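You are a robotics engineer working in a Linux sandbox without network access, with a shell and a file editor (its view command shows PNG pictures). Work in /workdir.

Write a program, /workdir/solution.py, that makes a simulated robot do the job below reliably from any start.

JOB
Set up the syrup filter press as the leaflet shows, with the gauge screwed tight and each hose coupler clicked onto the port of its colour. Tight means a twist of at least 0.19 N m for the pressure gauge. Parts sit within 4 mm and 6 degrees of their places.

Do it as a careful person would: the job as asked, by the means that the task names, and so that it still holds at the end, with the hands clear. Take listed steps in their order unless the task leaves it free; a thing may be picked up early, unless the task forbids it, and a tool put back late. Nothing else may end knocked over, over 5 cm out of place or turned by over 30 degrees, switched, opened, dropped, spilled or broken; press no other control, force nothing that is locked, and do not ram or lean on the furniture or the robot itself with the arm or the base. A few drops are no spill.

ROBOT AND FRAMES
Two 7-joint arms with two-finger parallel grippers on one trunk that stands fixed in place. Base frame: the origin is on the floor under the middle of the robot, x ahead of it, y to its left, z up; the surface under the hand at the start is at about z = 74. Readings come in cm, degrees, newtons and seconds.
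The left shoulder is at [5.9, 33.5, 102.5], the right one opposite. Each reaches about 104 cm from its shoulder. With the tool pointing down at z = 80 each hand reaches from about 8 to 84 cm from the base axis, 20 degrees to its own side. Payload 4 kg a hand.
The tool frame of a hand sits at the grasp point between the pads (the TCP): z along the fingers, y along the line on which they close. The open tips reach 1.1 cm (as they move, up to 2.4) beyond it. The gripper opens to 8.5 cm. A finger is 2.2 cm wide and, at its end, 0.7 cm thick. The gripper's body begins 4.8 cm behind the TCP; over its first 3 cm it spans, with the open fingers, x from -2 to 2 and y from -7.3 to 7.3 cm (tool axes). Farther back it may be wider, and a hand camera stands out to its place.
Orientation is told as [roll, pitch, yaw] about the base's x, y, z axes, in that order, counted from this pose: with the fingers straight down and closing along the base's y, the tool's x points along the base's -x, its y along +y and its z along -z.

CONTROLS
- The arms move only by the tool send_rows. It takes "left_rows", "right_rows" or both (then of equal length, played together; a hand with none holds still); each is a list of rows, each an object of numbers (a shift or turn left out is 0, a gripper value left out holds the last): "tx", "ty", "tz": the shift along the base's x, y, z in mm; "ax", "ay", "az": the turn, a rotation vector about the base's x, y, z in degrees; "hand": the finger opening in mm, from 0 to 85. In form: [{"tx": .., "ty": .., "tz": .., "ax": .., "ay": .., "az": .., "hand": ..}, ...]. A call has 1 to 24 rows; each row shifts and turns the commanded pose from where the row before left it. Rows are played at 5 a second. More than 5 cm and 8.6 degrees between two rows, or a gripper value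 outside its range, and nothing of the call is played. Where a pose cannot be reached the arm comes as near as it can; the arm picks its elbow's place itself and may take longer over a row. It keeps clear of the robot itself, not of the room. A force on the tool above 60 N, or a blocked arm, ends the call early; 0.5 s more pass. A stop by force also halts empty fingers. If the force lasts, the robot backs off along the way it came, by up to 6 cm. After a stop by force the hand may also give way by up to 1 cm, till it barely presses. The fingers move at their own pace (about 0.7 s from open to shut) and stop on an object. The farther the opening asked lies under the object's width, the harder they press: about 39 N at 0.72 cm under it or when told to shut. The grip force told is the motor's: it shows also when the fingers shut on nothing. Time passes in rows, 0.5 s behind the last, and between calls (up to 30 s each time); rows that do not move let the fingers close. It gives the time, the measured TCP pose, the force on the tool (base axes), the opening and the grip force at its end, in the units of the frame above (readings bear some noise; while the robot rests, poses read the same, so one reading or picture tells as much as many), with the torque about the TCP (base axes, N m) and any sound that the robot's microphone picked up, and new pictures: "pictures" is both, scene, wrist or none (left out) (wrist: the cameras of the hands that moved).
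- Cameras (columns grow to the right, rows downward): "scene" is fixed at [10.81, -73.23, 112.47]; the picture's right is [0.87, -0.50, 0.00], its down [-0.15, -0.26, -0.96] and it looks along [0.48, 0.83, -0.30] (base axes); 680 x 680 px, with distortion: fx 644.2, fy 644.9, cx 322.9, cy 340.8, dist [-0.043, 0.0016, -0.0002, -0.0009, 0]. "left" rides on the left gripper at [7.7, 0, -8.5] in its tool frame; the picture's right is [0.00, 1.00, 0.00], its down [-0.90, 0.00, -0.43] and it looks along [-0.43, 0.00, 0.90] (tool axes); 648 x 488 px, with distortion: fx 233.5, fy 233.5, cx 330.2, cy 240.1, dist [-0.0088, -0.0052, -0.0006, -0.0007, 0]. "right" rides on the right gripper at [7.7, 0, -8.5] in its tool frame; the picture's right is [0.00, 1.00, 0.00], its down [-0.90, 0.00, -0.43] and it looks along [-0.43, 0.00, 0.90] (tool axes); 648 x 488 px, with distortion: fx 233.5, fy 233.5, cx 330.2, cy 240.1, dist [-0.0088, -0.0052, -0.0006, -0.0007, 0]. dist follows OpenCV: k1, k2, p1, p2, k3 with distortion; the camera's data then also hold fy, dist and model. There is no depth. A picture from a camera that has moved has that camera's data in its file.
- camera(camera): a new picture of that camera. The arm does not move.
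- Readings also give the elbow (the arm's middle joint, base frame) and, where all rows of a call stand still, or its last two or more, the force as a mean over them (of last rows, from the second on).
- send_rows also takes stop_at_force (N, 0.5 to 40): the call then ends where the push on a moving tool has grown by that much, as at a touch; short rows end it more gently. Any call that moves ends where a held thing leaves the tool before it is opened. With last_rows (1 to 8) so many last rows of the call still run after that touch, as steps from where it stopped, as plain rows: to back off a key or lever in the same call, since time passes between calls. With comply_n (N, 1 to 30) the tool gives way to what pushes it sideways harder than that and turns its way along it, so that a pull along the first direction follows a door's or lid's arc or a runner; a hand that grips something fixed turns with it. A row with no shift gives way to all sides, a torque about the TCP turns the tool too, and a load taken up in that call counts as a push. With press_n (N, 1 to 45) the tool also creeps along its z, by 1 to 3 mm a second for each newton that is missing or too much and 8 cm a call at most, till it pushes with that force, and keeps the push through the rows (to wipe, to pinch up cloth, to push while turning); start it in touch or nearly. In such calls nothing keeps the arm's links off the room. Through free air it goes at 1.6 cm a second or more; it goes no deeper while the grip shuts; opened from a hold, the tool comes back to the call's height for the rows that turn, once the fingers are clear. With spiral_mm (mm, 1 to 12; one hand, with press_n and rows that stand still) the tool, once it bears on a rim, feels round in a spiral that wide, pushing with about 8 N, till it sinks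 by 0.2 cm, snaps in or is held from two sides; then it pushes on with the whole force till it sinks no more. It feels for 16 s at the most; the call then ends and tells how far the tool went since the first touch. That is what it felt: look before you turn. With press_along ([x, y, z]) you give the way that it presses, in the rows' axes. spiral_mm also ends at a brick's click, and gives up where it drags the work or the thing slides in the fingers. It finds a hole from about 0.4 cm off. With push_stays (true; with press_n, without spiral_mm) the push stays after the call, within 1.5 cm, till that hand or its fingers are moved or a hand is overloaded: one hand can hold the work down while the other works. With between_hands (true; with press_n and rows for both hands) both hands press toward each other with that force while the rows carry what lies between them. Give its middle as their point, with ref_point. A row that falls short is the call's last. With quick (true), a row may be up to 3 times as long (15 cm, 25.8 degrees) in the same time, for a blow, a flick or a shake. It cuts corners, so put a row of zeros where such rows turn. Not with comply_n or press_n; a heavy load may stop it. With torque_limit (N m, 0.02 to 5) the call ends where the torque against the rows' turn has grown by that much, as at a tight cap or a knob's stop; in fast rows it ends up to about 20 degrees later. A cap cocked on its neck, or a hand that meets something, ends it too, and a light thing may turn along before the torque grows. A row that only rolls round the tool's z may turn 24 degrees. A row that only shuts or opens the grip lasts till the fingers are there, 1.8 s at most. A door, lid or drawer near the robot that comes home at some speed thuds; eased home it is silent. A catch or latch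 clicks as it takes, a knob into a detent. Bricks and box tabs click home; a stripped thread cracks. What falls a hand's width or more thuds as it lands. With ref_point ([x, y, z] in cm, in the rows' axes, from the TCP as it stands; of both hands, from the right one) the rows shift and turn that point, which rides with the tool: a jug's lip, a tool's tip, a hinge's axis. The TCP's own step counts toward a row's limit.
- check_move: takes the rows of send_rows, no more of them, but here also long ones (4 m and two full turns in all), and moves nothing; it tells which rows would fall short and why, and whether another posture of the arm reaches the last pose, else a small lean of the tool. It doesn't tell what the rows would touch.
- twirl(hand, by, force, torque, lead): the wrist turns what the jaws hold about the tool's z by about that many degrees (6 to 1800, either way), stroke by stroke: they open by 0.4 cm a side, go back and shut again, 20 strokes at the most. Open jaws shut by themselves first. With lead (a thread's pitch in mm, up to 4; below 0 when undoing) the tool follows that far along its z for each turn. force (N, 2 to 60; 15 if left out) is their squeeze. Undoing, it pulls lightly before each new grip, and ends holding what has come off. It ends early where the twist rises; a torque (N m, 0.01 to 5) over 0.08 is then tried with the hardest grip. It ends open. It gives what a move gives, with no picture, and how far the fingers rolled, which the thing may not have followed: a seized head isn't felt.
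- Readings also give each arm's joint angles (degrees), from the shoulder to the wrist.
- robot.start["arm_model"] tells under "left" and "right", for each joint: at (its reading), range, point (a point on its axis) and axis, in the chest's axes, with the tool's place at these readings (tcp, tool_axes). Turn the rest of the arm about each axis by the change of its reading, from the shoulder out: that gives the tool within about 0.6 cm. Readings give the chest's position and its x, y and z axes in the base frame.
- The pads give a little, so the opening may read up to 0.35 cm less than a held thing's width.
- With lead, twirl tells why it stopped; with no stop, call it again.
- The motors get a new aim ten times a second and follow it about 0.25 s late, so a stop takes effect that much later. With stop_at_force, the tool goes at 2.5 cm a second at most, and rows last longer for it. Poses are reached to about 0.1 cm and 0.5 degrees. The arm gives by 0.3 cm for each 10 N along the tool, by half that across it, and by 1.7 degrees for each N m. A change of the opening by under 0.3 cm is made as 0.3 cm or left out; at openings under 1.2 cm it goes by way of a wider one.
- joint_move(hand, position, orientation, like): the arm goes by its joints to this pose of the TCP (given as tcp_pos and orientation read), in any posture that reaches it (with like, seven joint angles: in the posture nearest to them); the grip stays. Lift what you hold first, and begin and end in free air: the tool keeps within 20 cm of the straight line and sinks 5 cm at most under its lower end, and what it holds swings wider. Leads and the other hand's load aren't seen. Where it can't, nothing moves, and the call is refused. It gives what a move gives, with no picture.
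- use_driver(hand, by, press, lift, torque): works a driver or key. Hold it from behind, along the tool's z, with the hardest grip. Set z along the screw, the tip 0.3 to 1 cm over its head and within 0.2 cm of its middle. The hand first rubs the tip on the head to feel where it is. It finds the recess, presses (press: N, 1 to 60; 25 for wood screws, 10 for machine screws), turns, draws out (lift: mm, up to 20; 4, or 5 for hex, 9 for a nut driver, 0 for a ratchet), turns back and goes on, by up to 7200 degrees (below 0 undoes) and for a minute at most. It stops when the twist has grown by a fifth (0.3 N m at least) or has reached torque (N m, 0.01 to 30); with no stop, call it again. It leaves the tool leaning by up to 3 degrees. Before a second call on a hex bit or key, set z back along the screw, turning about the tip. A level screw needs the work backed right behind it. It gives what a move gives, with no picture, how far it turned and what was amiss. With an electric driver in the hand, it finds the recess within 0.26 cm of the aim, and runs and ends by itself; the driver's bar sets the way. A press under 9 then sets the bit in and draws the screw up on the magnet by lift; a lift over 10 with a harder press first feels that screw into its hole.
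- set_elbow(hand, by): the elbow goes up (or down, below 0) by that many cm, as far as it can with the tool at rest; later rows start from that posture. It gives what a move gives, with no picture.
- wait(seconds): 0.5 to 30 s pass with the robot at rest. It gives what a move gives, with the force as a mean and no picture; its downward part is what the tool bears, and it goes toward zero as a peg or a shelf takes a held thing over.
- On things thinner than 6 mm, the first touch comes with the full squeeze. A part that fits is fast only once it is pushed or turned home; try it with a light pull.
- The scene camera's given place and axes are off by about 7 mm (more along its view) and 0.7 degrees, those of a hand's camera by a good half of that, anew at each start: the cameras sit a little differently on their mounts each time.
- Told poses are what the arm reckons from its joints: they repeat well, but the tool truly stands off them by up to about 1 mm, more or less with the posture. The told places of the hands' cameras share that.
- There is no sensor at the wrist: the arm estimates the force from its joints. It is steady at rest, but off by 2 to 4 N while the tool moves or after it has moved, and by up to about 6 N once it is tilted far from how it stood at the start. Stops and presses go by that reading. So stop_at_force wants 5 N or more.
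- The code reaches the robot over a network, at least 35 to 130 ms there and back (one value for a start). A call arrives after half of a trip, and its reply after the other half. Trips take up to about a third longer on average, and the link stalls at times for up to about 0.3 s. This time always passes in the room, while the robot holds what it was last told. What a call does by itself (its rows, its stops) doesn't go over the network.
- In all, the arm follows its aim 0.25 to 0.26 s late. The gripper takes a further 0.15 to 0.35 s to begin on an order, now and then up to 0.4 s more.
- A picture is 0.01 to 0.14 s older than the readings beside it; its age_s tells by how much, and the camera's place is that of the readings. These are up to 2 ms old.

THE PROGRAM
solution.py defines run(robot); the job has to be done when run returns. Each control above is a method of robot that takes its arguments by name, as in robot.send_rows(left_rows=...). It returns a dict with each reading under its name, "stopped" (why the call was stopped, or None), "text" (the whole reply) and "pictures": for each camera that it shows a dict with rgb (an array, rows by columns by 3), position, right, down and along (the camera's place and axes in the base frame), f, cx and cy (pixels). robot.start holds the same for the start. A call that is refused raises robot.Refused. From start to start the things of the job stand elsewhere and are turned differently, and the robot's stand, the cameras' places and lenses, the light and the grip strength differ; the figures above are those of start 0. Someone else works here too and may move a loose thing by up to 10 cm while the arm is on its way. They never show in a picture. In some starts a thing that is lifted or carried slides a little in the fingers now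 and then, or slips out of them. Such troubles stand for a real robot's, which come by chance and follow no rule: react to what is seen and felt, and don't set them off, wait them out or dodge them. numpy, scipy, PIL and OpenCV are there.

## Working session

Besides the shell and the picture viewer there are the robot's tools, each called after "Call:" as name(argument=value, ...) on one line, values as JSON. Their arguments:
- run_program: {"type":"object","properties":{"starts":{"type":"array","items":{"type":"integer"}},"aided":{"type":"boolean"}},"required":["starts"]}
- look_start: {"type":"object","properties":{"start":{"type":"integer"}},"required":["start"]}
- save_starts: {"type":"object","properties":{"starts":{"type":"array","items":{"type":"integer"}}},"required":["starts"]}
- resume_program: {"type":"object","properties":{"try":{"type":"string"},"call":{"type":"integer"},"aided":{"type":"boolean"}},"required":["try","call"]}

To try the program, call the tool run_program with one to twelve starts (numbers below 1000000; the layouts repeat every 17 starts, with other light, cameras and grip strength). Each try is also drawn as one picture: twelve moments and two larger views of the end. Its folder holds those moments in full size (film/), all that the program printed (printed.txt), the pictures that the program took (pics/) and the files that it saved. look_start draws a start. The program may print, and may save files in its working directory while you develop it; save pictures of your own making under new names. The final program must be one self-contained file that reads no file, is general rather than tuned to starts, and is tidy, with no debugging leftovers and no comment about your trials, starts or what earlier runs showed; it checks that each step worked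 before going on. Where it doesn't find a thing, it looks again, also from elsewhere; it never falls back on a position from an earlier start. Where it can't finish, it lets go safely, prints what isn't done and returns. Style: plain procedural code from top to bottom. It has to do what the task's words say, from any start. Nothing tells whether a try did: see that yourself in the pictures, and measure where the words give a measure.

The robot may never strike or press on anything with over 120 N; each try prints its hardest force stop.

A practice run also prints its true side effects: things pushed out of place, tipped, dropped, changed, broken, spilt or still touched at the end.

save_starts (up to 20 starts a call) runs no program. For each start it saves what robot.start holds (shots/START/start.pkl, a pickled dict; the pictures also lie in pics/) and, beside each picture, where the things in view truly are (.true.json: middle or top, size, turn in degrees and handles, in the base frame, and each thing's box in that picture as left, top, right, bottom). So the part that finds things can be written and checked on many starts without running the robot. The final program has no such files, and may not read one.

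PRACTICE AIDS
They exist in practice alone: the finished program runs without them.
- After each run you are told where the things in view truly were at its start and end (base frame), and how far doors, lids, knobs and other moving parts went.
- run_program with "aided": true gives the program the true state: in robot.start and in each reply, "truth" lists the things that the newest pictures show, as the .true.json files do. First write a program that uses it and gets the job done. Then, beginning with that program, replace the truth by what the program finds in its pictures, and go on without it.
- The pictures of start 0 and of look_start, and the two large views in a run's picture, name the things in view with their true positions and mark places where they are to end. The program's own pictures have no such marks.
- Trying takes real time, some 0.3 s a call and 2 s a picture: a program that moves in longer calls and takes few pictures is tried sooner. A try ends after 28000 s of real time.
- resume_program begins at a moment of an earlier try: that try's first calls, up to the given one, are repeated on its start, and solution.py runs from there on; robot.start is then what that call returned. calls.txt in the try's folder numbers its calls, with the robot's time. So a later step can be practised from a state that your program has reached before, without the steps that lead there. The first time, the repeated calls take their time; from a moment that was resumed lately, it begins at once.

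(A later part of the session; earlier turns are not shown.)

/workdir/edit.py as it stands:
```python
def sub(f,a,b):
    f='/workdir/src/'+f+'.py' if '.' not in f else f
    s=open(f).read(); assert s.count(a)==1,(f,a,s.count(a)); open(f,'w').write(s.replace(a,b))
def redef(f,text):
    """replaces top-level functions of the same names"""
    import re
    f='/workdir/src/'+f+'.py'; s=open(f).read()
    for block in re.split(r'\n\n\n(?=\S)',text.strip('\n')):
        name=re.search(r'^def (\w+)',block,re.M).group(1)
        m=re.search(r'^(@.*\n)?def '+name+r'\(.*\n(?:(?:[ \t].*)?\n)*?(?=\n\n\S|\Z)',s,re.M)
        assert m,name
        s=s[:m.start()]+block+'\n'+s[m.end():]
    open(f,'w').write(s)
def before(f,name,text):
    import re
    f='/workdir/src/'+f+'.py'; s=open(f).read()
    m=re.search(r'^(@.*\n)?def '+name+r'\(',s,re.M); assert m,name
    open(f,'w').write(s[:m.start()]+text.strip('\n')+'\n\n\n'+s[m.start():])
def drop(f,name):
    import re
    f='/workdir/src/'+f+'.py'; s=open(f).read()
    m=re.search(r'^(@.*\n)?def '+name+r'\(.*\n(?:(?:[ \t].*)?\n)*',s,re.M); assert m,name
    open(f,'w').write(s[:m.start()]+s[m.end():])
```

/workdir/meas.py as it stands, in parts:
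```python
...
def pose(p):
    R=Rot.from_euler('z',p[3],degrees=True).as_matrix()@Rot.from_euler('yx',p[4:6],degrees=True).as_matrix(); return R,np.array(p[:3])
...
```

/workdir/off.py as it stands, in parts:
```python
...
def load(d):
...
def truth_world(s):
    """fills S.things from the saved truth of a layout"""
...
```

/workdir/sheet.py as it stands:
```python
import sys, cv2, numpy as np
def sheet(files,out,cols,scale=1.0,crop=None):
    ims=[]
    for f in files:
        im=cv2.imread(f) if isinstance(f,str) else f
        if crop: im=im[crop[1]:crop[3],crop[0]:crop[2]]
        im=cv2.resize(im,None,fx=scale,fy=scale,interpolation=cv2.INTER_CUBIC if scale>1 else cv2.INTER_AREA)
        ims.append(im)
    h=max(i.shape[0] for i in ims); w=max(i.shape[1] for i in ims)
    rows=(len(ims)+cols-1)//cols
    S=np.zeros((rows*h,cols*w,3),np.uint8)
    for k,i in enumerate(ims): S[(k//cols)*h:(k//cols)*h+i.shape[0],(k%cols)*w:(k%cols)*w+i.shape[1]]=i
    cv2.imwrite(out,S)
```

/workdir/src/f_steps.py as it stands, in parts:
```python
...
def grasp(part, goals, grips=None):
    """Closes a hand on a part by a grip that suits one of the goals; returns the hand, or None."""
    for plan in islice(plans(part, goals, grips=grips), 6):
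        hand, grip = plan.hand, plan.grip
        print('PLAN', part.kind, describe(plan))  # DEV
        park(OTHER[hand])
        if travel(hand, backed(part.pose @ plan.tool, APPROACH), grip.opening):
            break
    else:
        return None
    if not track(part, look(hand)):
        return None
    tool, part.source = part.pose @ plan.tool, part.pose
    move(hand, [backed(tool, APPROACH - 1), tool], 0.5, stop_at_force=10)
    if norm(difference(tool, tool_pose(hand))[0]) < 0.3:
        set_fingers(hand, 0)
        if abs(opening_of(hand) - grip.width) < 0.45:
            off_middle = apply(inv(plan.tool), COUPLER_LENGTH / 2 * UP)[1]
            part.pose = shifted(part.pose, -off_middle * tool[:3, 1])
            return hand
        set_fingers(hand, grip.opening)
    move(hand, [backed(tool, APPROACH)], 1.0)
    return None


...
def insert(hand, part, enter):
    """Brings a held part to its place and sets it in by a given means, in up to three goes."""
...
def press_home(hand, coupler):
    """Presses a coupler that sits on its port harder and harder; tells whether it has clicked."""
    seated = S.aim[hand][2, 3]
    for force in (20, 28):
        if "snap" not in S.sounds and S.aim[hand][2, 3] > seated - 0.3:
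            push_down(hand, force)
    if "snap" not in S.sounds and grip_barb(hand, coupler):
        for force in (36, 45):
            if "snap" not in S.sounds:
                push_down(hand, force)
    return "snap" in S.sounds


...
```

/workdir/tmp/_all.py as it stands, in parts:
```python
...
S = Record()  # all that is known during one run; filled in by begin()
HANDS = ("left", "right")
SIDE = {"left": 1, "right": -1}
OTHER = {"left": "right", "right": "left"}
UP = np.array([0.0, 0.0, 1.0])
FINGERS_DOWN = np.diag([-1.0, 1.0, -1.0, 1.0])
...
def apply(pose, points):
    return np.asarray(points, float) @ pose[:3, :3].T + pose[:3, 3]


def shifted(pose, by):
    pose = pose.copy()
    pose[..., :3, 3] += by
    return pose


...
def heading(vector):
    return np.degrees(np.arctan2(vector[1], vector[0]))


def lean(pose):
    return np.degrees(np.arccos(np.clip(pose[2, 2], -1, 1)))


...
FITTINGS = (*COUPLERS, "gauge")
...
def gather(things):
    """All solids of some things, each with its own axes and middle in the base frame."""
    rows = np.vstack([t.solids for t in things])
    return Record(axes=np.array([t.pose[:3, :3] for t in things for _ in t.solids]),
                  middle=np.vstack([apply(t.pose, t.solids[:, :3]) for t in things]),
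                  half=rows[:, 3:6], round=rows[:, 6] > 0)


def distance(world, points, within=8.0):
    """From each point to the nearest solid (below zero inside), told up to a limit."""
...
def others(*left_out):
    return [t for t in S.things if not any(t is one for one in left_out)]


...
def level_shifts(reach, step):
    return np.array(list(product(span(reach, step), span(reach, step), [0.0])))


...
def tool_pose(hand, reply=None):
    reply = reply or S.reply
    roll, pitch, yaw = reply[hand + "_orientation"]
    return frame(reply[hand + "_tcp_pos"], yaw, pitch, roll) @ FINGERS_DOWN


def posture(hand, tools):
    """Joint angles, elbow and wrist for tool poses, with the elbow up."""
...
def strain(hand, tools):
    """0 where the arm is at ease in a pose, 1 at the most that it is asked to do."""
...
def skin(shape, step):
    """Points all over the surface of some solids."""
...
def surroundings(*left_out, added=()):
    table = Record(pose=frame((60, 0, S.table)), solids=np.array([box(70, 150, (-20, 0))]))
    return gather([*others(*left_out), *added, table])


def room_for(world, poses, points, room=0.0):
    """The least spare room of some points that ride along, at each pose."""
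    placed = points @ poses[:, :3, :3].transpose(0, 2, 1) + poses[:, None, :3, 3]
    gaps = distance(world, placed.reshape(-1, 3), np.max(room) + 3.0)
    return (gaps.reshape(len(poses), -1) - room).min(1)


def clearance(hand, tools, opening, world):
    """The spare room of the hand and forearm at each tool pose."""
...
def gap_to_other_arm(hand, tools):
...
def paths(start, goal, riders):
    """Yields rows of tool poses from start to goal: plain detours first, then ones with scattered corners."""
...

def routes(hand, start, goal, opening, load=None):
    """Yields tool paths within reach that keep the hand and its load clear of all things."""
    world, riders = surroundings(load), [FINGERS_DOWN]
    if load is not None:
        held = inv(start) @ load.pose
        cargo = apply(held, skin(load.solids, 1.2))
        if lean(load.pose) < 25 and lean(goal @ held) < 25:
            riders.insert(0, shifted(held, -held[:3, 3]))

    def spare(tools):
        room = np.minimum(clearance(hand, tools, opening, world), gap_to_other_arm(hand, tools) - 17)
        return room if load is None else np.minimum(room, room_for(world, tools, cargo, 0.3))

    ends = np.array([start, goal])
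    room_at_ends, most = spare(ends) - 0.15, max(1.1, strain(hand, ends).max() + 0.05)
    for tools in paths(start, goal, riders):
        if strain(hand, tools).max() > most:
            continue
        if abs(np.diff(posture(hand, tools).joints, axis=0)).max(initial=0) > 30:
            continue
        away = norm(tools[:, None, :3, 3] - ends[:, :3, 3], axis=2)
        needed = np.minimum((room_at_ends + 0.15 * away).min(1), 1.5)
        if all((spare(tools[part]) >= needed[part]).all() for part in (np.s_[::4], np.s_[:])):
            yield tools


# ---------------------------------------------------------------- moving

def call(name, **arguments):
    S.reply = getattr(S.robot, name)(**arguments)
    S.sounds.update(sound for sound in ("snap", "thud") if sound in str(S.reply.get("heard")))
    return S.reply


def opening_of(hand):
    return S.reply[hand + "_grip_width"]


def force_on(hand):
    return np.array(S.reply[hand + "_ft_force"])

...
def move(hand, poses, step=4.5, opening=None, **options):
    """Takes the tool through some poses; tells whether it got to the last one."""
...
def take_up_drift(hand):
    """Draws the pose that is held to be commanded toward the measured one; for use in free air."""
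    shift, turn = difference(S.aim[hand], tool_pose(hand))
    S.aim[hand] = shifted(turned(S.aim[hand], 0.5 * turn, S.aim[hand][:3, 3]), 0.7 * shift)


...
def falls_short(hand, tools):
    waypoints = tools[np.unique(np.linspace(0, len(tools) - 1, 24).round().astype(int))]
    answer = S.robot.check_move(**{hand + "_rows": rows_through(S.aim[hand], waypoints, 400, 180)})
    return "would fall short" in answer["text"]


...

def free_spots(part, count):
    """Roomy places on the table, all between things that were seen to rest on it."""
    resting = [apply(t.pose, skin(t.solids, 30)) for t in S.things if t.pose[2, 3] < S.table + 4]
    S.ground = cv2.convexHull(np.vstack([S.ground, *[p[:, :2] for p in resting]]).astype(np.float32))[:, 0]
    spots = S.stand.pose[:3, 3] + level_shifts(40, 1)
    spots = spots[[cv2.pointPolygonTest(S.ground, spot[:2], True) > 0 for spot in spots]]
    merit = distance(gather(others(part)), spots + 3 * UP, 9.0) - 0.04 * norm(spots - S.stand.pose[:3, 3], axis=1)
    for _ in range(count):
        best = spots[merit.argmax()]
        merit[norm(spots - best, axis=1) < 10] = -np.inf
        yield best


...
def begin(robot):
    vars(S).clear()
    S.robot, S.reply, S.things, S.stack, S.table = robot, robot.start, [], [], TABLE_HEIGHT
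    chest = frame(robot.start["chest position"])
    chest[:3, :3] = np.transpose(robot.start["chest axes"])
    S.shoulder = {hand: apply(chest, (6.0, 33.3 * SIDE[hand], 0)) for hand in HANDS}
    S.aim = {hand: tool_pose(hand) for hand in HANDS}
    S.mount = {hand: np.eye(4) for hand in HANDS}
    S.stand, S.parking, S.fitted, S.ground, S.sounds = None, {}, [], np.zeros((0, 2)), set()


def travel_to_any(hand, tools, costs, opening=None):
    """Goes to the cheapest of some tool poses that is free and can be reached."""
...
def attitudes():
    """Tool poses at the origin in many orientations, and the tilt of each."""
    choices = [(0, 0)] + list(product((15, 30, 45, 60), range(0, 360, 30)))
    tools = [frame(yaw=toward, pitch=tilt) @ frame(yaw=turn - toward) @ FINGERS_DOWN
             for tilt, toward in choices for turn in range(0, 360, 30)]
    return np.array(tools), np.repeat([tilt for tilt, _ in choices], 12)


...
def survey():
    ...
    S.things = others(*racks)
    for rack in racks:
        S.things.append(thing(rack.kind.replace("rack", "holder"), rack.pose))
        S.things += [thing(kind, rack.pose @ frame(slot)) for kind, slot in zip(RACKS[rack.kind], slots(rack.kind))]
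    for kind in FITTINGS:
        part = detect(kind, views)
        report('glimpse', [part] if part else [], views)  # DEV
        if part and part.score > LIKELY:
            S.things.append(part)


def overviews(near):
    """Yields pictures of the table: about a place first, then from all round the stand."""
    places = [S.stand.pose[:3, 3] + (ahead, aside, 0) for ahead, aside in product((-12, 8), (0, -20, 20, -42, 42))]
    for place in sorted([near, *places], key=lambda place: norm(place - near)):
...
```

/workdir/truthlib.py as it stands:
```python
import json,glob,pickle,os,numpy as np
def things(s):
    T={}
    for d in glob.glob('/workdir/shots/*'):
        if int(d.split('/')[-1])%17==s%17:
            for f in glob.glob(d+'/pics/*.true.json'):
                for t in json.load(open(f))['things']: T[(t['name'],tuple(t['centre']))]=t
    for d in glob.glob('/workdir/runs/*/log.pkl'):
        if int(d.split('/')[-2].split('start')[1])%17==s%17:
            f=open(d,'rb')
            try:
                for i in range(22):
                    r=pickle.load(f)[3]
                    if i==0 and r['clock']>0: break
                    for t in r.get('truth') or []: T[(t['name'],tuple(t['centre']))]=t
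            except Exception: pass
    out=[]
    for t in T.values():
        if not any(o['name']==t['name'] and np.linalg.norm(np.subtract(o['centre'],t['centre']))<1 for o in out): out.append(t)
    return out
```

View /workdir/start0/pics/000_scene.png

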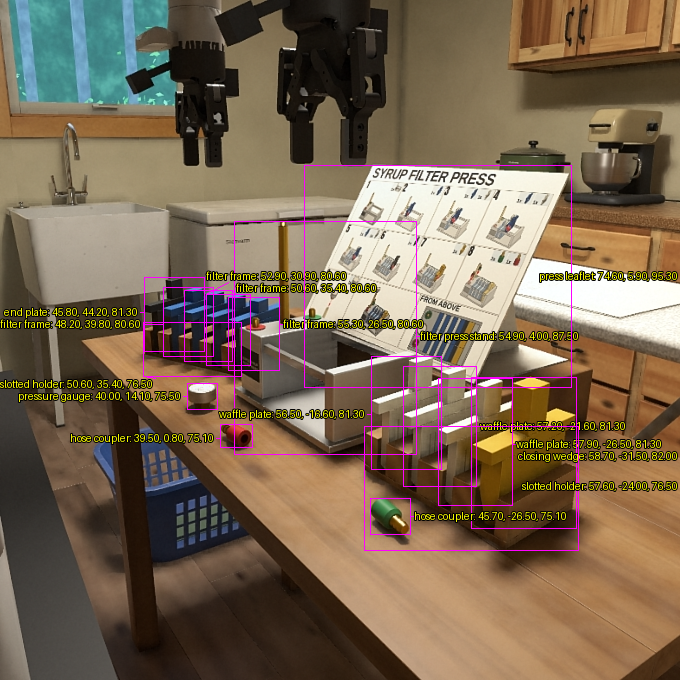

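```bash
cd /workdir && grep -h -A2 "left the tool" runs/01[456]*/printed.txt | sed 's/ T \[[^]]*\]//; s/ q \[[^]]*\]//' | cut -c1-250 | head -30; ./seg 016_start16 205 232 200
```

```text
   #235 491.8 send_ r  [26.37, -22.17, 82.14] [-0.1, -40.0, -139.5] F [2.7, -0.1, -0.5] w 0.0 stopped in row 6 (right hand): the held thing left the tool; the commanded pose is now the measured one
AGAIN green coupler
   #237 495.4 send_ r  [27.96, -21.86, 101.65] [0.0, -15.0, -150.1] F [0.4, 0.3, -0.9] w 8.53
--
   #285 593.2 send_ r  [25.8, 10.95, 82.95] [0.1, 10.1, 177.1] F [0.4, -1.1, -1.6] w 0.0 stopped in row 7 (right hand): the held thing left the tool; the commanded pose is now the measured one
AGAIN gauge
   #287 596.7 send_ r  [28.88, -13.81, 96.43] [-3.5, 3.5, 133.4] F [0.8, -0.1, 0.1] w 0.0
--
   #321 666.5 send_ r {'press_n': 6} [41.11, 15.65, 103.11] [-1.0, 29.4, -129.8] F [-2.6, 1.4, 0.7] w 3.09 stopped in row 8 (right hand): the held thing left the tool; the commanded pose is now the measured one
   #322 669.3 send_ r {'stop_at_force': 7} [41.34, 15.6, 103.89] [-0.9, 29.4, -129.8] F [-0.5, -1.0, -1.7] w 3.09
   #323 670.8 send_ r  [41.3, 15.55, 105.83] [-0.9, 29.4, -129.8] F [-1.2, -0.3, -1.2] w 3.09
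--
   #57 135.0 send_ l  [50.19, 33.16, 92.86] [0.2, 0.1, -118.9] F [-0.8, -0.1, -1.3] w 0.0 stopped in row 7 (left hand): the held thing left the tool; the commanded pose is now the measured one
AGAIN frame
   #59 138.1 send_ l  [49.03, 31.24, 100.83] [-0.2, 0.2, -119.8] F [-1.2, 0.4, 0.1] w 8.52
--
   #139 302.4 send_ l  [50.18, 35.91, 90.67] [-0.2, -0.3, 84.0] F [-0.8, 0.3, -0.2] w 0.0 stopped in row 4 (left hand): the held thing left the tool; the commanded pose is now the measured one
AGAIN frame
   #141 305.7 send_ l  [50.25, 37.4, 100.92] [-0.2, 0.0, 89.7] F [-1.1, -0.8, -0.8] w 8.52
--
   #114 248.9 send_ r  [44.27, -44.43, 91.95] [-0.2, -0.3, 61.1] F [-0.3, 0.0, -1.3] w 0.0 stopped in row 6 (right hand): the held thing left the tool; the commanded pose is now the measured one
AGAIN waffle
   #116 252.2 send_ r  [45.47, -42.19, 100.79] [-0.1, 0.1, 60.1] F [-0.7, -0.6, 0.4] w 8.53
--
   #253 505.7 send_ r  [78.72, -29.44, 95.73] [-15.1, 0.2, 122.2] F [0.6, 0.6, 0.8] w 0.0 heard: thud stopped in row 7 (right hand): the held thing left the tool; the commanded pose is now the measured one
AGAIN red coupler
   #255 508.5 send_ r  [73.3, -29.64, 101.34] [-15.2, -0.1, 119.9] F [-1.3, 0.8, -1.5] w 8.47
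--
   #267 527.4 send_ r  [71.71, -3.34, 96.05] [37.4, 1.2, -92.8] F [0.6, 1.2, -2.7] w 0.0 stopped in row 16 (right hand): the held thing left the tool; the commanded pose is now the measured one
AGAIN red coupler
 #205 camera right
track green coupler [ 57.8 26.69 75.15 82.65 -35.62 -113.31] edge 0.46 col 1.0 err [ 0.1 -0.11 0.05] true yaw -113.0 tilt 90
 #206 450.1 r {'saf': 10} [56.48, 25.09, 76.95] [20.0, 11.7, -109.2] F [-1.4, -0.8, 2.5] w 2.0
 #207 451.8 r [56.47, 25.07, 76.82] [19.7, 11.3, -109.2] F [-0.6, -0.4, 1.6] w 1.16
 #208 453.8 r [56.46, 25.02, 82.89] [19.7, 11.3, -109.3] F [0.4, 0.6, -1.8] w 1.16
 #210 457.6 r [60.8, 9.74, 80.88] [4.1, 11.8, -119.0] F [-0.6, -1.7, -0.8] w 1.16
 #211 camera right
held moved [ 0.05 0. -0.09] [ 0. 0.97 -0.03]
held green coupler [ 61.91 11.45 79.17 78.74 -45.19 -135.14] edge 0.65 col 1.0 err [ 0.01 -0.05 0.07] true yaw -31.0 tilt 90
stand stand [ 49. 45.68 87.5 0. -0. -87.21] edge 0.0 col 0.71 err [ 0. -0.02 -0. ] true yaw -87.0 tilt 0
 #212 460.8 r {'saf': 8} [60.8, 9.81, 76.98] [4.3, 11.1, -118.9] F [-0.1, -0.2, 1.7] w 1.16
 #213 462.4 r [60.8, 9.81, 76.98] [4.3, 11.1, -118.9] F [0.1, -0.2, 1.8] w 2.19
 #214 464.4 r [60.04, 9.11, 81.95] [4.3, 11.1, -118.9] F [0.6, 0.5, 0.0] w 2.19
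AGAIN green coupler
 #216 467.3 r [58.12, 9.99, 101.16] [7.6, 12.9, -119.2] F [0.0, 0.1, -0.1] w 8.53
 #217 camera right
found green coupler [ 61.8 11.61 75.15 78.57 -43.89 -119.18] edge 0.46 col 1.0 err [0. 0.01 0.05] true yaw -30.0 tilt 90
 #219 470.2 r [58.38, 10.17, 84.52] [13.0, 7.4, -119.0] F [-0.8, -0.6, 0.7] w 8.53
 #220 camera right
track green coupler [ 61.83 11.55 75.15 78.26 -44.44 -119.59] edge 0.56 col 1.0 err [ 0.03 -0.05 0.05] true yaw -30.0 tilt 90
PLAN green coupler l2.3/60:1.2
 #222 475.6 r [31.85, 1.71, 110.07] [0.0, 0.1, -120.1] F [1.2, -0.4, -1.3] w 8.53
 #224 480.7 l [46.6, 48.32, 95.2] [-21.6, -4.4, 148.8] F [0.0, -0.6, 1.1] w 3.51
 #225 483.8 l [49.91, 36.16, 91.93] [-16.6, -27.1, 114.6] F [-0.6, 3.9, 2.7] w 3.73 stops so far: 1 stopped in row 11: the arm was blocked (hand on something outside)
PLAN green coupler l2.3/50:1.2
 #227 486.4 l [50.56, 34.45, 92.56] [-14.6, -40.8, 106.0] F [2.1, 2.6, 4.7] w 3.59 stops so far: 2 stopped in row 7: the arm was blocked (hand on something outside)
PLAN green coupler l2.3/-50:1.3
 #229 489.4 l [51.13, 30.93, 92.85] [-41.1, -27.9, 145.6] F [7.8, -17.1, -4.8] w 3.83 stops so far: 3 stopped in row 8: the arm was blocked (hand on something outside)
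PLAN green coupler l2.3/-80:1.3
 #231 493.0 l [54.78, 24.53, 88.77] [-0.4, -1.9, 175.0] F [-0.2, -0.1, -0.6] w 3.51 stops so far: 3
 #232 496.1 l [61.47, 12.3, 81.84] [-0.2, 8.2, -119.4] F [-0.1, 0.9, -0.4] w 3.51 stops so far: 3
PLAN green coupler l2.3/-60:1.3
```

```bash
cd /workdir && ./py - <<'E'
from off import *
for s in range(17):
    truth_world(s)
    ys=[apply(t.pose,skin(t.solids,30)) for t in S.things if t.kind not in('plinth','leaflet')]
    P=np.vstack(ys)
    print(s,'stand',S.stand.pose[:2,3].round(),round(heading(S.stand.pose[:3,0])),'x',P[:,0].min().round(),P[:,0].max().round(),'y',P[:,1].min().round(),P[:,1].max().round(),[ (t.kind[0],*t.pose[:2,3].round().astype(int).tolist()) for t in S.things if t.kind in FITTINGS], 'hands', [S.aim[h][:3,3].round().tolist() for h in HANDS])
E
```

```text
0 stand [55.  4.] -85 x 39.0 66.0 y -35.0 50.0 [('g', 40, 14), ('r', 40, -1), ('g', 46, -24)] hands [[43.0, 17.0, 110.0], [41.0, -21.0, 111.0]]
1 stand [48.  4.] -80 x 36.0 67.0 y -37.0 52.0 [('g', 39, 37), ('r', 44, -17), ('g', 36, -22)] hands [[51.0, 19.0, 105.0], [46.0, -30.0, 110.0]]
2 stand [51.  2.] -90 x 32.0 59.0 y -48.0 49.0 [('g', 38, 14), ('r', 40, -43), ('g', 32, -21)] hands [[45.0, 8.0, 103.0], [46.0, -29.0, 110.0]]
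3 stand [48.  3.] -94 x 34.0 73.0 y -44.0 48.0 [('g', 36, -14), ('r', 42, -17), ('g', 36, -29)] hands [[45.0, 11.0, 107.0], [50.0, -38.0, 103.0]]
4 stand [68.  5.] 112 x 55.0 84.0 y -39.0 51.0 [('g', 63, 37), ('r', 57, -35), ('g', 59, -23)] hands [[43.0, 15.0, 109.0], [45.0, -30.0, 103.0]]
5 stand [44. -7.] -93 x 26.0 62.0 y -54.0 39.0 [('g', 32, -4), ('r', 31, -20), ('g', 54, -23)] hands [[37.0, 4.0, 105.0], [46.0, -37.0, 108.0]]
6 stand [47.  4.] -88 x 36.0 63.0 y -43.0 50.0 [('g', 38, -14), ('r', 56, -18), ('g', 40, -23)] hands [[43.0, 16.0, 108.0], [44.0, -32.0, 106.0]]
7 stand [70.  6.] -90 x 53.0 78.0 y -39.0 49.0 [('g', 55, 10), ('r', 55, 0), ('g', 55, -12)] hands [[44.0, 14.0, 105.0], [46.0, -28.0, 105.0]]
8 stand [44. 13.] 90 x 28.0 58.0 y -34.0 55.0 [('g', 32, 42), ('r', 30, -14), ('g', 29, -1)] hands [[50.0, 21.0, 105.0], [44.0, -12.0, 110.0]]
9 stand [40.  9.] 107 x 27.0 57.0 y -32.0 60.0 [('g', 30, 49), ('r', 27, -18), ('g', 31, -31)] hands [[44.0, 14.0, 108.0], [48.0, -25.0, 103.0]]
10 stand [42.  3.] 76 x 24.0 59.0 y -43.0 53.0 [('g', 57, 51), ('r', 34, -42), ('g', 28, -23)] hands [[54.0, 6.0, 112.0], [40.0, -23.0, 110.0]]
11 stand [41.  6.] -97 x 24.0 53.0 y -40.0 48.0 [('g', 26, 11), ('r', 49, -18), ('g', 24, -24)] hands [[44.0, 14.0, 107.0], [47.0, -27.0, 104.0]]
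12 stand [68.  0.] -87 x 53.0 82.0 y -42.0 50.0 [('g', 56, 19), ('r', 81, -20), ('g', 53, -1)] hands [[43.0, 16.0, 107.0], [50.0, -21.0, 105.0]]
13 stand [48.  8.] 90 x 30.0 64.0 y -42.0 51.0 [('g', 35, 15), ('r', 52, -41), ('g', 33, -26)] hands [[51.0, 19.0, 103.0], [49.0, -23.0, 105.0]]
14 stand [51.  7.] -93 x 34.0 60.0 y -37.0 51.0 [('g', 38, 12), ('r', 49, -10), ('g', 38, -4)] hands [[44.0, 14.0, 113.0], [43.0, -16.0, 110.0]]
15 stand [47. -4.] 85 x 28.0 59.0 y -54.0 44.0 [('g', 31, 23), ('r', 49, -53), ('g', 33, 2)] hands [[44.0, 12.0, 112.0], [48.0, -41.0, 107.0]]
16 stand [49. 46.] -87 x 34.0 65.0 y 1.0 95.0 [('g', 35, 40), ('r', 37, 28), ('g', 59, 29)] hands [[48.0, 52.0, 108.0], [38.0, 3.0, 105.0]]
```

```bash
cd /workdir && cat sheet.py && ./py - <<'E'
import cv2,glob
from sheet import sheet
ims=[cv2.resize(cv2.imread(glob.glob(f'shots/{s}/pics/*scene.png')[0]),(340,340),interpolation=cv2.INTER_AREA) for s in range(1,17)]
sheet(ims,'/workdir/tmp/s.png',4)
E
```

```text
import sys, cv2, numpy as np
def sheet(files,out,cols,scale=1.0,crop=None):
    ims=[]
    for f in files:
        im=cv2.imread(f) if isinstance(f,str) else f
        if crop: im=im[crop[1]:crop[3],crop[0]:crop[2]]
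        im=cv2.resize(im,None,fx=scale,fy=scale,interpolation=cv2.INTER_CUBIC if scale>1 else cv2.INTER_AREA)
        ims.append(im)
    h=max(i.shape[0] for i in ims); w=max(i.shape[1] for i in ims)
    rows=(len(ims)+cols-1)//cols
    S=np.zeros((rows*h,cols*w,3),np.uint8)
    for k,i in enumerate(ims): S[(k//cols)*h:(k//cols)*h+i.shape[0],(k%cols)*w:(k%cols)*w+i.shape[1]]=i
    cv2.imwrite(out,S)
```

View /workdir/tmp/s.png

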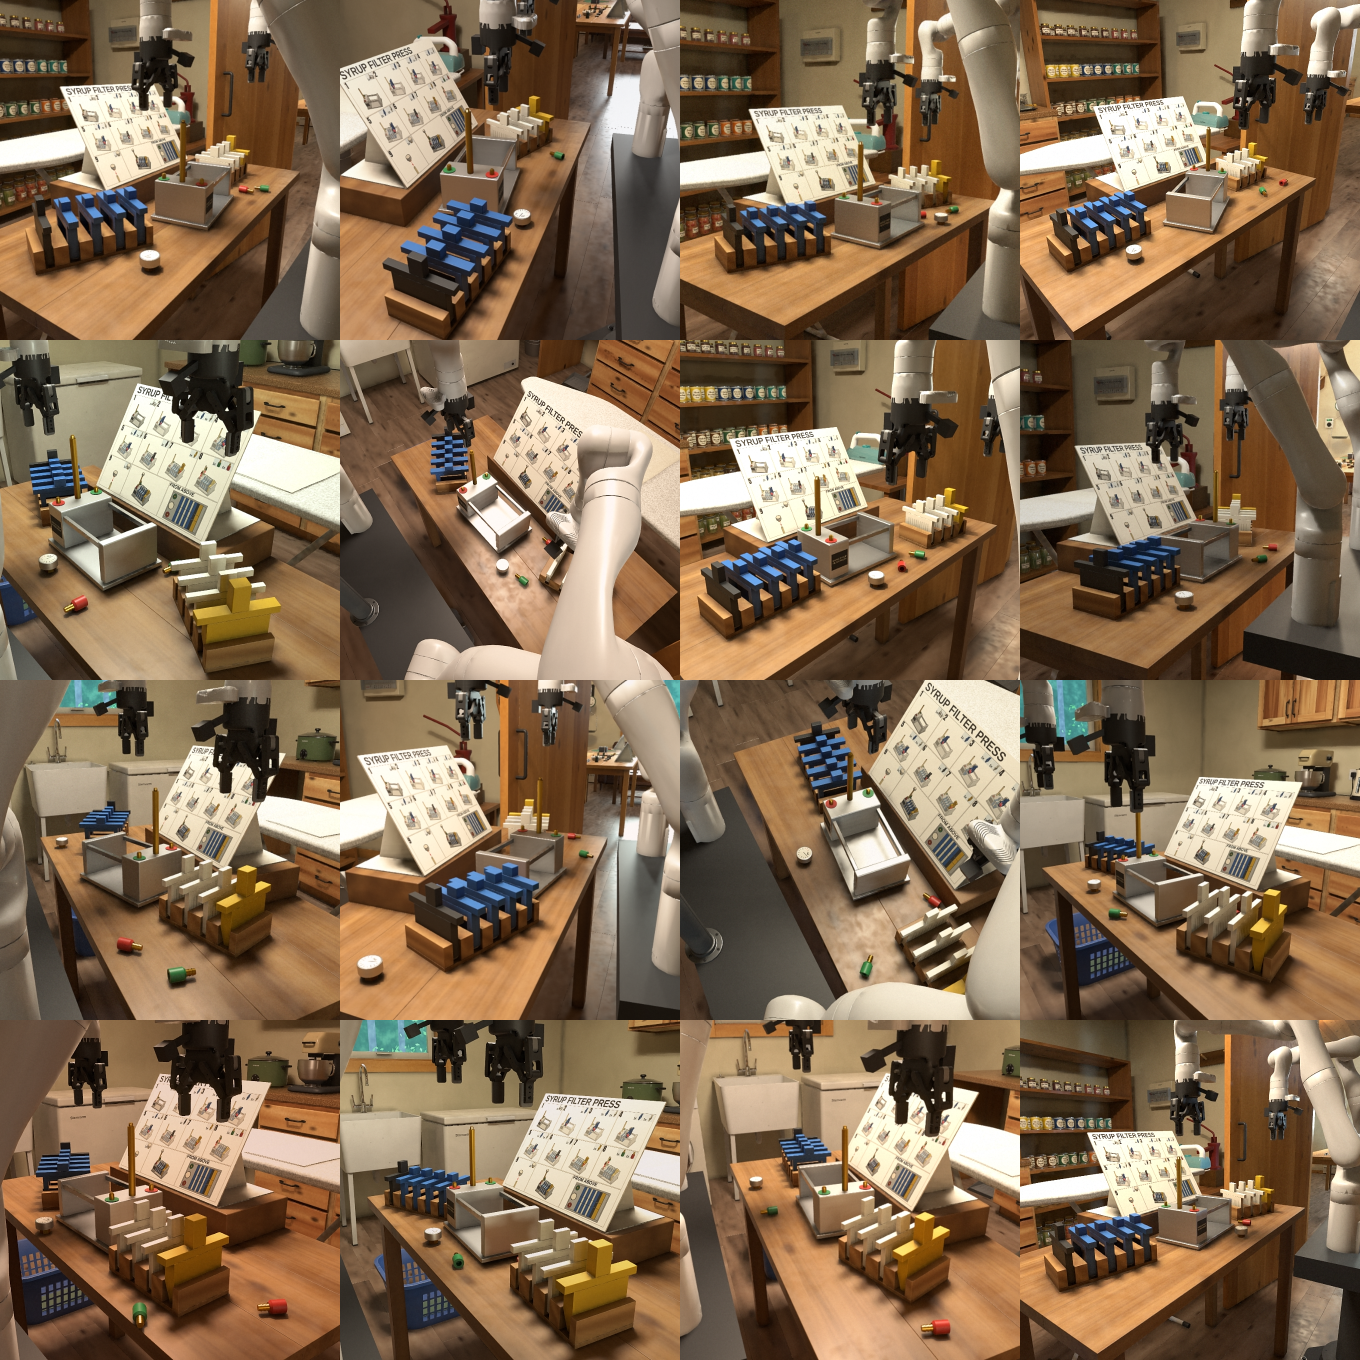

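```bash
cd /workdir && cp -r src tmp/src_016 && ./py - <<'E'
from edit import *
redef('c_arm', '''
def routes(hand, start, goal, opening, load=None):
    """Yields tool paths within reach that keep the hand and its load clear of all things.

    Those that keep the load over the table come first.
    """
    world, riders, ends = surroundings(load), [FINGERS_DOWN], np.array([start, goal])
    cargo = np.zeros((1, 3))
    if load is not None:
        held = inv(start) @ load.pose
        cargo = apply(held, skin(load.solids, 1.2))
        if lean(load.pose) < 25 and lean(goal @ held) < 25:
            riders.insert(0, shifted(held, -held[:3, 3]))

    def spare(tools):
        return np.array([clearance(hand, tools, opening, world), room_for(world, tools, cargo, 0.3),
                         gap_to_other_arm(hand, tools) - 17])

    room_at_ends, most = spare(ends) - 0.15, max(1.1, strain(hand, ends).max() + 0.05)
    for farthest in (np.inf,) if load is None else (max(off_table(ends[:, :3, 3]).max(), 0) + 1, np.inf):
        for tools in paths(start, goal, riders):
            if strain(hand, tools).max() > most or (load is not None and off_table(tools[:, :3, 3]).max() > farthest):
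                continue
            if abs(np.diff(posture(hand, tools).joints, axis=0)).max(initial=0) > 30:
                continue
            away = norm(tools[:, None, :3, 3] - ends[:, :3, 3], axis=2)
            needed = np.minimum((room_at_ends[:, None] + 0.15 * away).min(2), 1.5)
            if all((spare(tools[part]) >= needed[:, part]).all() for part in (np.s_[::4], np.s_[:])):
                yield tools


def call(name, **arguments):
    """Gives the robot an order, and notes what was heard or felt meanwhile."""
    S.reply = getattr(S.robot, name)(**arguments)
    told = f"{S.reply.get('heard')} {S.reply['stopped']}"
    S.events.update(event for event in (CLICKED, SLIPPED) if event in told)
    return S.reply


def travel(hand, goal, opening=None, load=None):
    """Goes to a tool pose through free air, and backs off from a touch; tells whether it got there."""
    start = tool_pose(hand)
    held = None if load is None else inv(start) @ load.pose
    widest = max(opening_of(hand), opening or 0)
    for tools in islice(routes(hand, start, goal, widest, load), 4):
        if falls_short(hand, tools):
            continue
        arrived = move(hand, tools, opening=opening)
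        if S.reply["stopped"] and SLIPPED not in S.reply["stopped"]:
            S.events.add(BUMPED)
            here = norm((tools - S.aim[hand]) * (10, 10, 10, 1), axis=(1, 2)).argmin()
            move(hand, tools[here::-1][:4], 1.0)
        take_up_drift(hand)
        if load is not None:
            load.pose = tool_pose(hand) @ held
        return arrived
    return False
''')
before('c_arm','routes','''
def off_table(places):
    """How far places lie outside of all the things that were seen to rest on the table."""
    return -np.array([cv2.pointPolygonTest(S.ground, place[:2], True) for place in places])
''')
sub('c_arm','''# ---------------------------------------------------------------- moving
''','''# ---------------------------------------------------------------- moving

CLICKED, SLIPPED, BUMPED = "snap", "left the tool", "bumped"

''')
redef('d_plan','''
def free_spots(part, count):
    """Roomy places on the table, well away from its edges."""
    spots = S.stand.pose[:3, 3] + level_shifts(44, 1)
    outside = off_table(spots)
    merit = (distance(gather(others(part)), spots + 3 * UP, 9.0) - 0.04 * norm(spots - S.stand.pose[:3, 3], axis=1)
             - np.where(outside < 0, 0.3 * np.maximum(outside + 4, 0), np.inf))
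    for _ in range(count):
        best = spots[merit.argmax()]
        merit[norm(spots - best, axis=1) < 10] = -np.inf
        yield best
''')
sub('e_steps','S.stand, S.parking, S.fitted, S.ground, S.sounds = None, {}, [], np.zeros((0, 2)), set()','S.stand, S.parking, S.fitted, S.events = None, {}, [], set()')
redef('e_steps','''
def park(hand, clear_of=None):
    """Takes a hand up and out to its own side, away from the stand and from a place."""
    middle = S.stand.pose[1, 3]
    wide = clear_of is not None and SIDE[hand] * (clear_of[1] - middle) > 14
    if hand in S.parking and norm(S.aim[hand][:3, 3] - S.parking[hand].place) < 1 and S.parking[hand].wide >= wide:
        return True
    tools, tilts = attitudes()
    places = [(32, middle + SIDE[hand] * aside, S.table + 36) for aside in range(76 if wide else 44, 20, -8)]
    costs = np.concatenate([tilts / 60 + 0.4 * n for n in range(len(places))])
    if not travel_to_any(hand, np.vstack([shifted(tools, place) for place in places]), costs):
        return False
    S.parking[hand] = Record(place=S.aim[hand][:3, 3], wide=wide)
    return True
''')
sub('e_steps','    park(OTHER[hand])\n','    park(OTHER[hand], target)\n')
sub('e_steps','''            S.things.append(part)


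def overviews''','''            S.things.append(part)
    corners = np.vstack([apply(t.pose, skin(t.solids, 30)) for t in S.things])
    S.ground = cv2.convexHull(corners[:, :2].astype(np.float32))


def overviews''')
sub('f_steps','        park(OTHER[hand])\n','        park(OTHER[hand], part.pose[:3, 3])\n')
E
sed -i 's/"snap" not in S.sounds/CLICKED not in S.events/; s/"snap" in S.sounds/CLICKED in S.events/' src/f_steps.py; grep -n "sounds" src/*.py
```

```text
src/f_steps.py:283:    S.sounds.clear()
```

```bash
cd /workdir && for k in gauge "red coupler" "green coupler" frame waffle "end plate" wedge; do echo "$k:" $(grep -h "^placed $k" runs/016*/printed.txt | sed 's/.*edge \([0-9.]*\) col \([0-9.]*\).*/\1\/\2/' | sort -n | tr '\n' ' ' | cut -c1-260); done; echo; grep -h "^stand stand" runs/016*/printed.txt | sed 's/.*edge \([0-9.]*\) col.*/\1/' | sort -n | uniq -c | awk '{printf "%s:%s ",$2,$1}'; echo; for k in gauge "red coupler" "green coupler" frame waffle "end plate" wedge; do echo "track $k:" $(grep -h "^track $k" runs/016*/printed.txt | sed 's/.*edge \([0-9.]*\) col \([0-9.]*\).*/\1\/\2/' | sort -n | tr '\n' ' ' | cut -c1-200); done
```

```text
gauge: 0.53/1.0 0.53/1.0 0.64/1.0 0.65/0.86 0.69/1.0
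red coupler: 0.42/1.0 0.52/1.0 0.53/0.85 0.54/0.94 0.54/1.0 0.57/0.98 0.57/1.0 0.57/1.0
green coupler: 0.0/0.08 0.41/0.76 0.51/1.0 0.52/1.0 0.57/1.0 0.6/1.0 0.63/1.0
frame: 0.54/1.0 0.54/1.0 0.54/1.0 0.56/1.0 0.56/1.0 0.56/1.0 0.57/1.0 0.58/1.0 0.58/1.0 0.58/1.0 0.58/1.0 0.58/1.0 0.58/1.0 0.59/1.0 0.59/1.0 0.61/1.0 0.61/1.0 0.61/1.0 0.62/0.91 0.62/1.0 0.63/1.0 0.64/1.0 0.64/1.0 0.64/1.0 0.64/1.0 0.64/1.0 0.64/1.0 0.65/1.0 0.65/1.
waffle: 0.27/1.0 0.34/1.0 0.41/1.0 0.55/0.81 0.58/1.0 0.6/1.0 0.6/1.0 0.61/0.75 0.61/1.0 0.61/1.0 0.62/1.0 0.63/1.0 0.63/1.0 0.64/1.0 0.66/1.0 0.67/1.0 0.67/1.0 0.67/1.0 0.67/1.0 0.69/1.0 0.69/1.0 0.72/0.8 0.73/0.87 0.73/0.89 0.74/0.82 0.74/0.85 0.74/1.0 0.75/0.72 0.7
end plate: 0.57/1.0 0.59/1.0 0.63/1.0 0.64/0.99 0.64/1.0 0.66/1.0 0.66/1.0 0.69/1.0 0.73/1.0
wedge: 0.63/0.94 0.68/1.0 0.7/0.48 0.7/1.0 0.71/1.0 0.73/0.83 0.74/0.78 0.74/1.0

0.0:4 0.06:1 0.19:1 0.26:1 0.27:1 0.36:1 0.38:1 0.4:1 0.42:2 0.43:1 0.45:2 0.46:1 0.47:1 0.48:1 0.49:1 0.5:4 0.52:1 0.53:3 0.54:1 0.55:1 0.56:5 0.57:3 0.58:3 0.59:1 0.6:3 0.61:2 0.62:3 0.63:5 0.64:5 0.65:9 0.66:10 0.67:13 0.68:19 0.69:14 0.7:18 0.71:20 0.72:13 0.73:14 0.74:21 0.75:14 0.76:13 0.77:14 0.78:8 0.79:5 0.8:2 0.81:3 0.83:2 
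track gauge: 0.0/0.71 0.0/0.71 0.0/0.71 0.0/0.71 0.27/1.0 0.27/1.0 0.29/1.0 0.29/1.0 0.31/1.0 0.31/1.0 0.37/1.0 0.44/1.0 0.61/1.0 0.63/0.65 0.63/1.0 0.64/1.0 0.64/1.0 0.65/1.0 0.68/1.0 0.7/1.0 0.7/1.0 0.72/1.0 0.7
track red coupler: 0.0/0.03 0.0/0.03 0.11/0.03 0.37/1.0 0.39/1.0 0.41/1.0 0.41/1.0 0.42/0.86 0.43/1.0 0.44/1.0 0.46/1.0 0.47/1.0 0.47/1.0 0.47/1.0 0.48/1.0 0.49/0.92 0.49/1.0 0.49/1.0 0.49/1.0 0.5/1.0 0.5/1.0 0.51/1.0 0
track green coupler: 0.39/1.0 0.42/0.99 0.46/1.0 0.47/0.76 0.47/1.0 0.48/1.0 0.48/1.0 0.49/1.0 0.5/1.0 0.5/1.0 0.52/0.95 0.52/1.0 0.52/1.0 0.52/1.0 0.55/1.0 0.55/1.0 0.56/1.0 0.57/1.0 0.59/0.87 0.62/0.93
track frame: 0.28/0.53 0.33/0.6 0.4/0.83 0.44/0.89 0.45/0.83 0.49/0.78 0.51/0.83 0.52/0.89 0.52/1.0 0.53/0.8 0.53/1.0 0.54/1.0 0.55/0.6 0.55/1.0 0.57/0.94 0.57/1.0 0.58/0.78 0.58/1.0 0.59/0.75 0.59/0.84 0.59/1.0 0
track waffle: 0.22/0.49 0.54/0.9 0.6/1.0 0.64/1.0 0.66/1.0 0.69/1.0 0.7/0.99 0.7/1.0 0.72/0.9 0.72/1.0 0.72/1.0 0.73/1.0 0.74/0.89 0.74/1.0 0.74/1.0 0.75/1.0 0.75/1.0 0.76/0.93 0.76/1.0 0.77/1.0 0.78/0.83 0.78/0.88
track end plate: 0.57/0.64 0.61/0.86 0.61/0.89 0.62/1.0 0.65/1.0 0.71/1.0 0.72/1.0 0.73/1.0 0.74/1.0
track wedge: 0.63/1.0 0.68/1.0 0.72/1.0 0.73/1.0 0.74/1.0 0.75/1.0 0.75/1.0 0.75/1.0
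```

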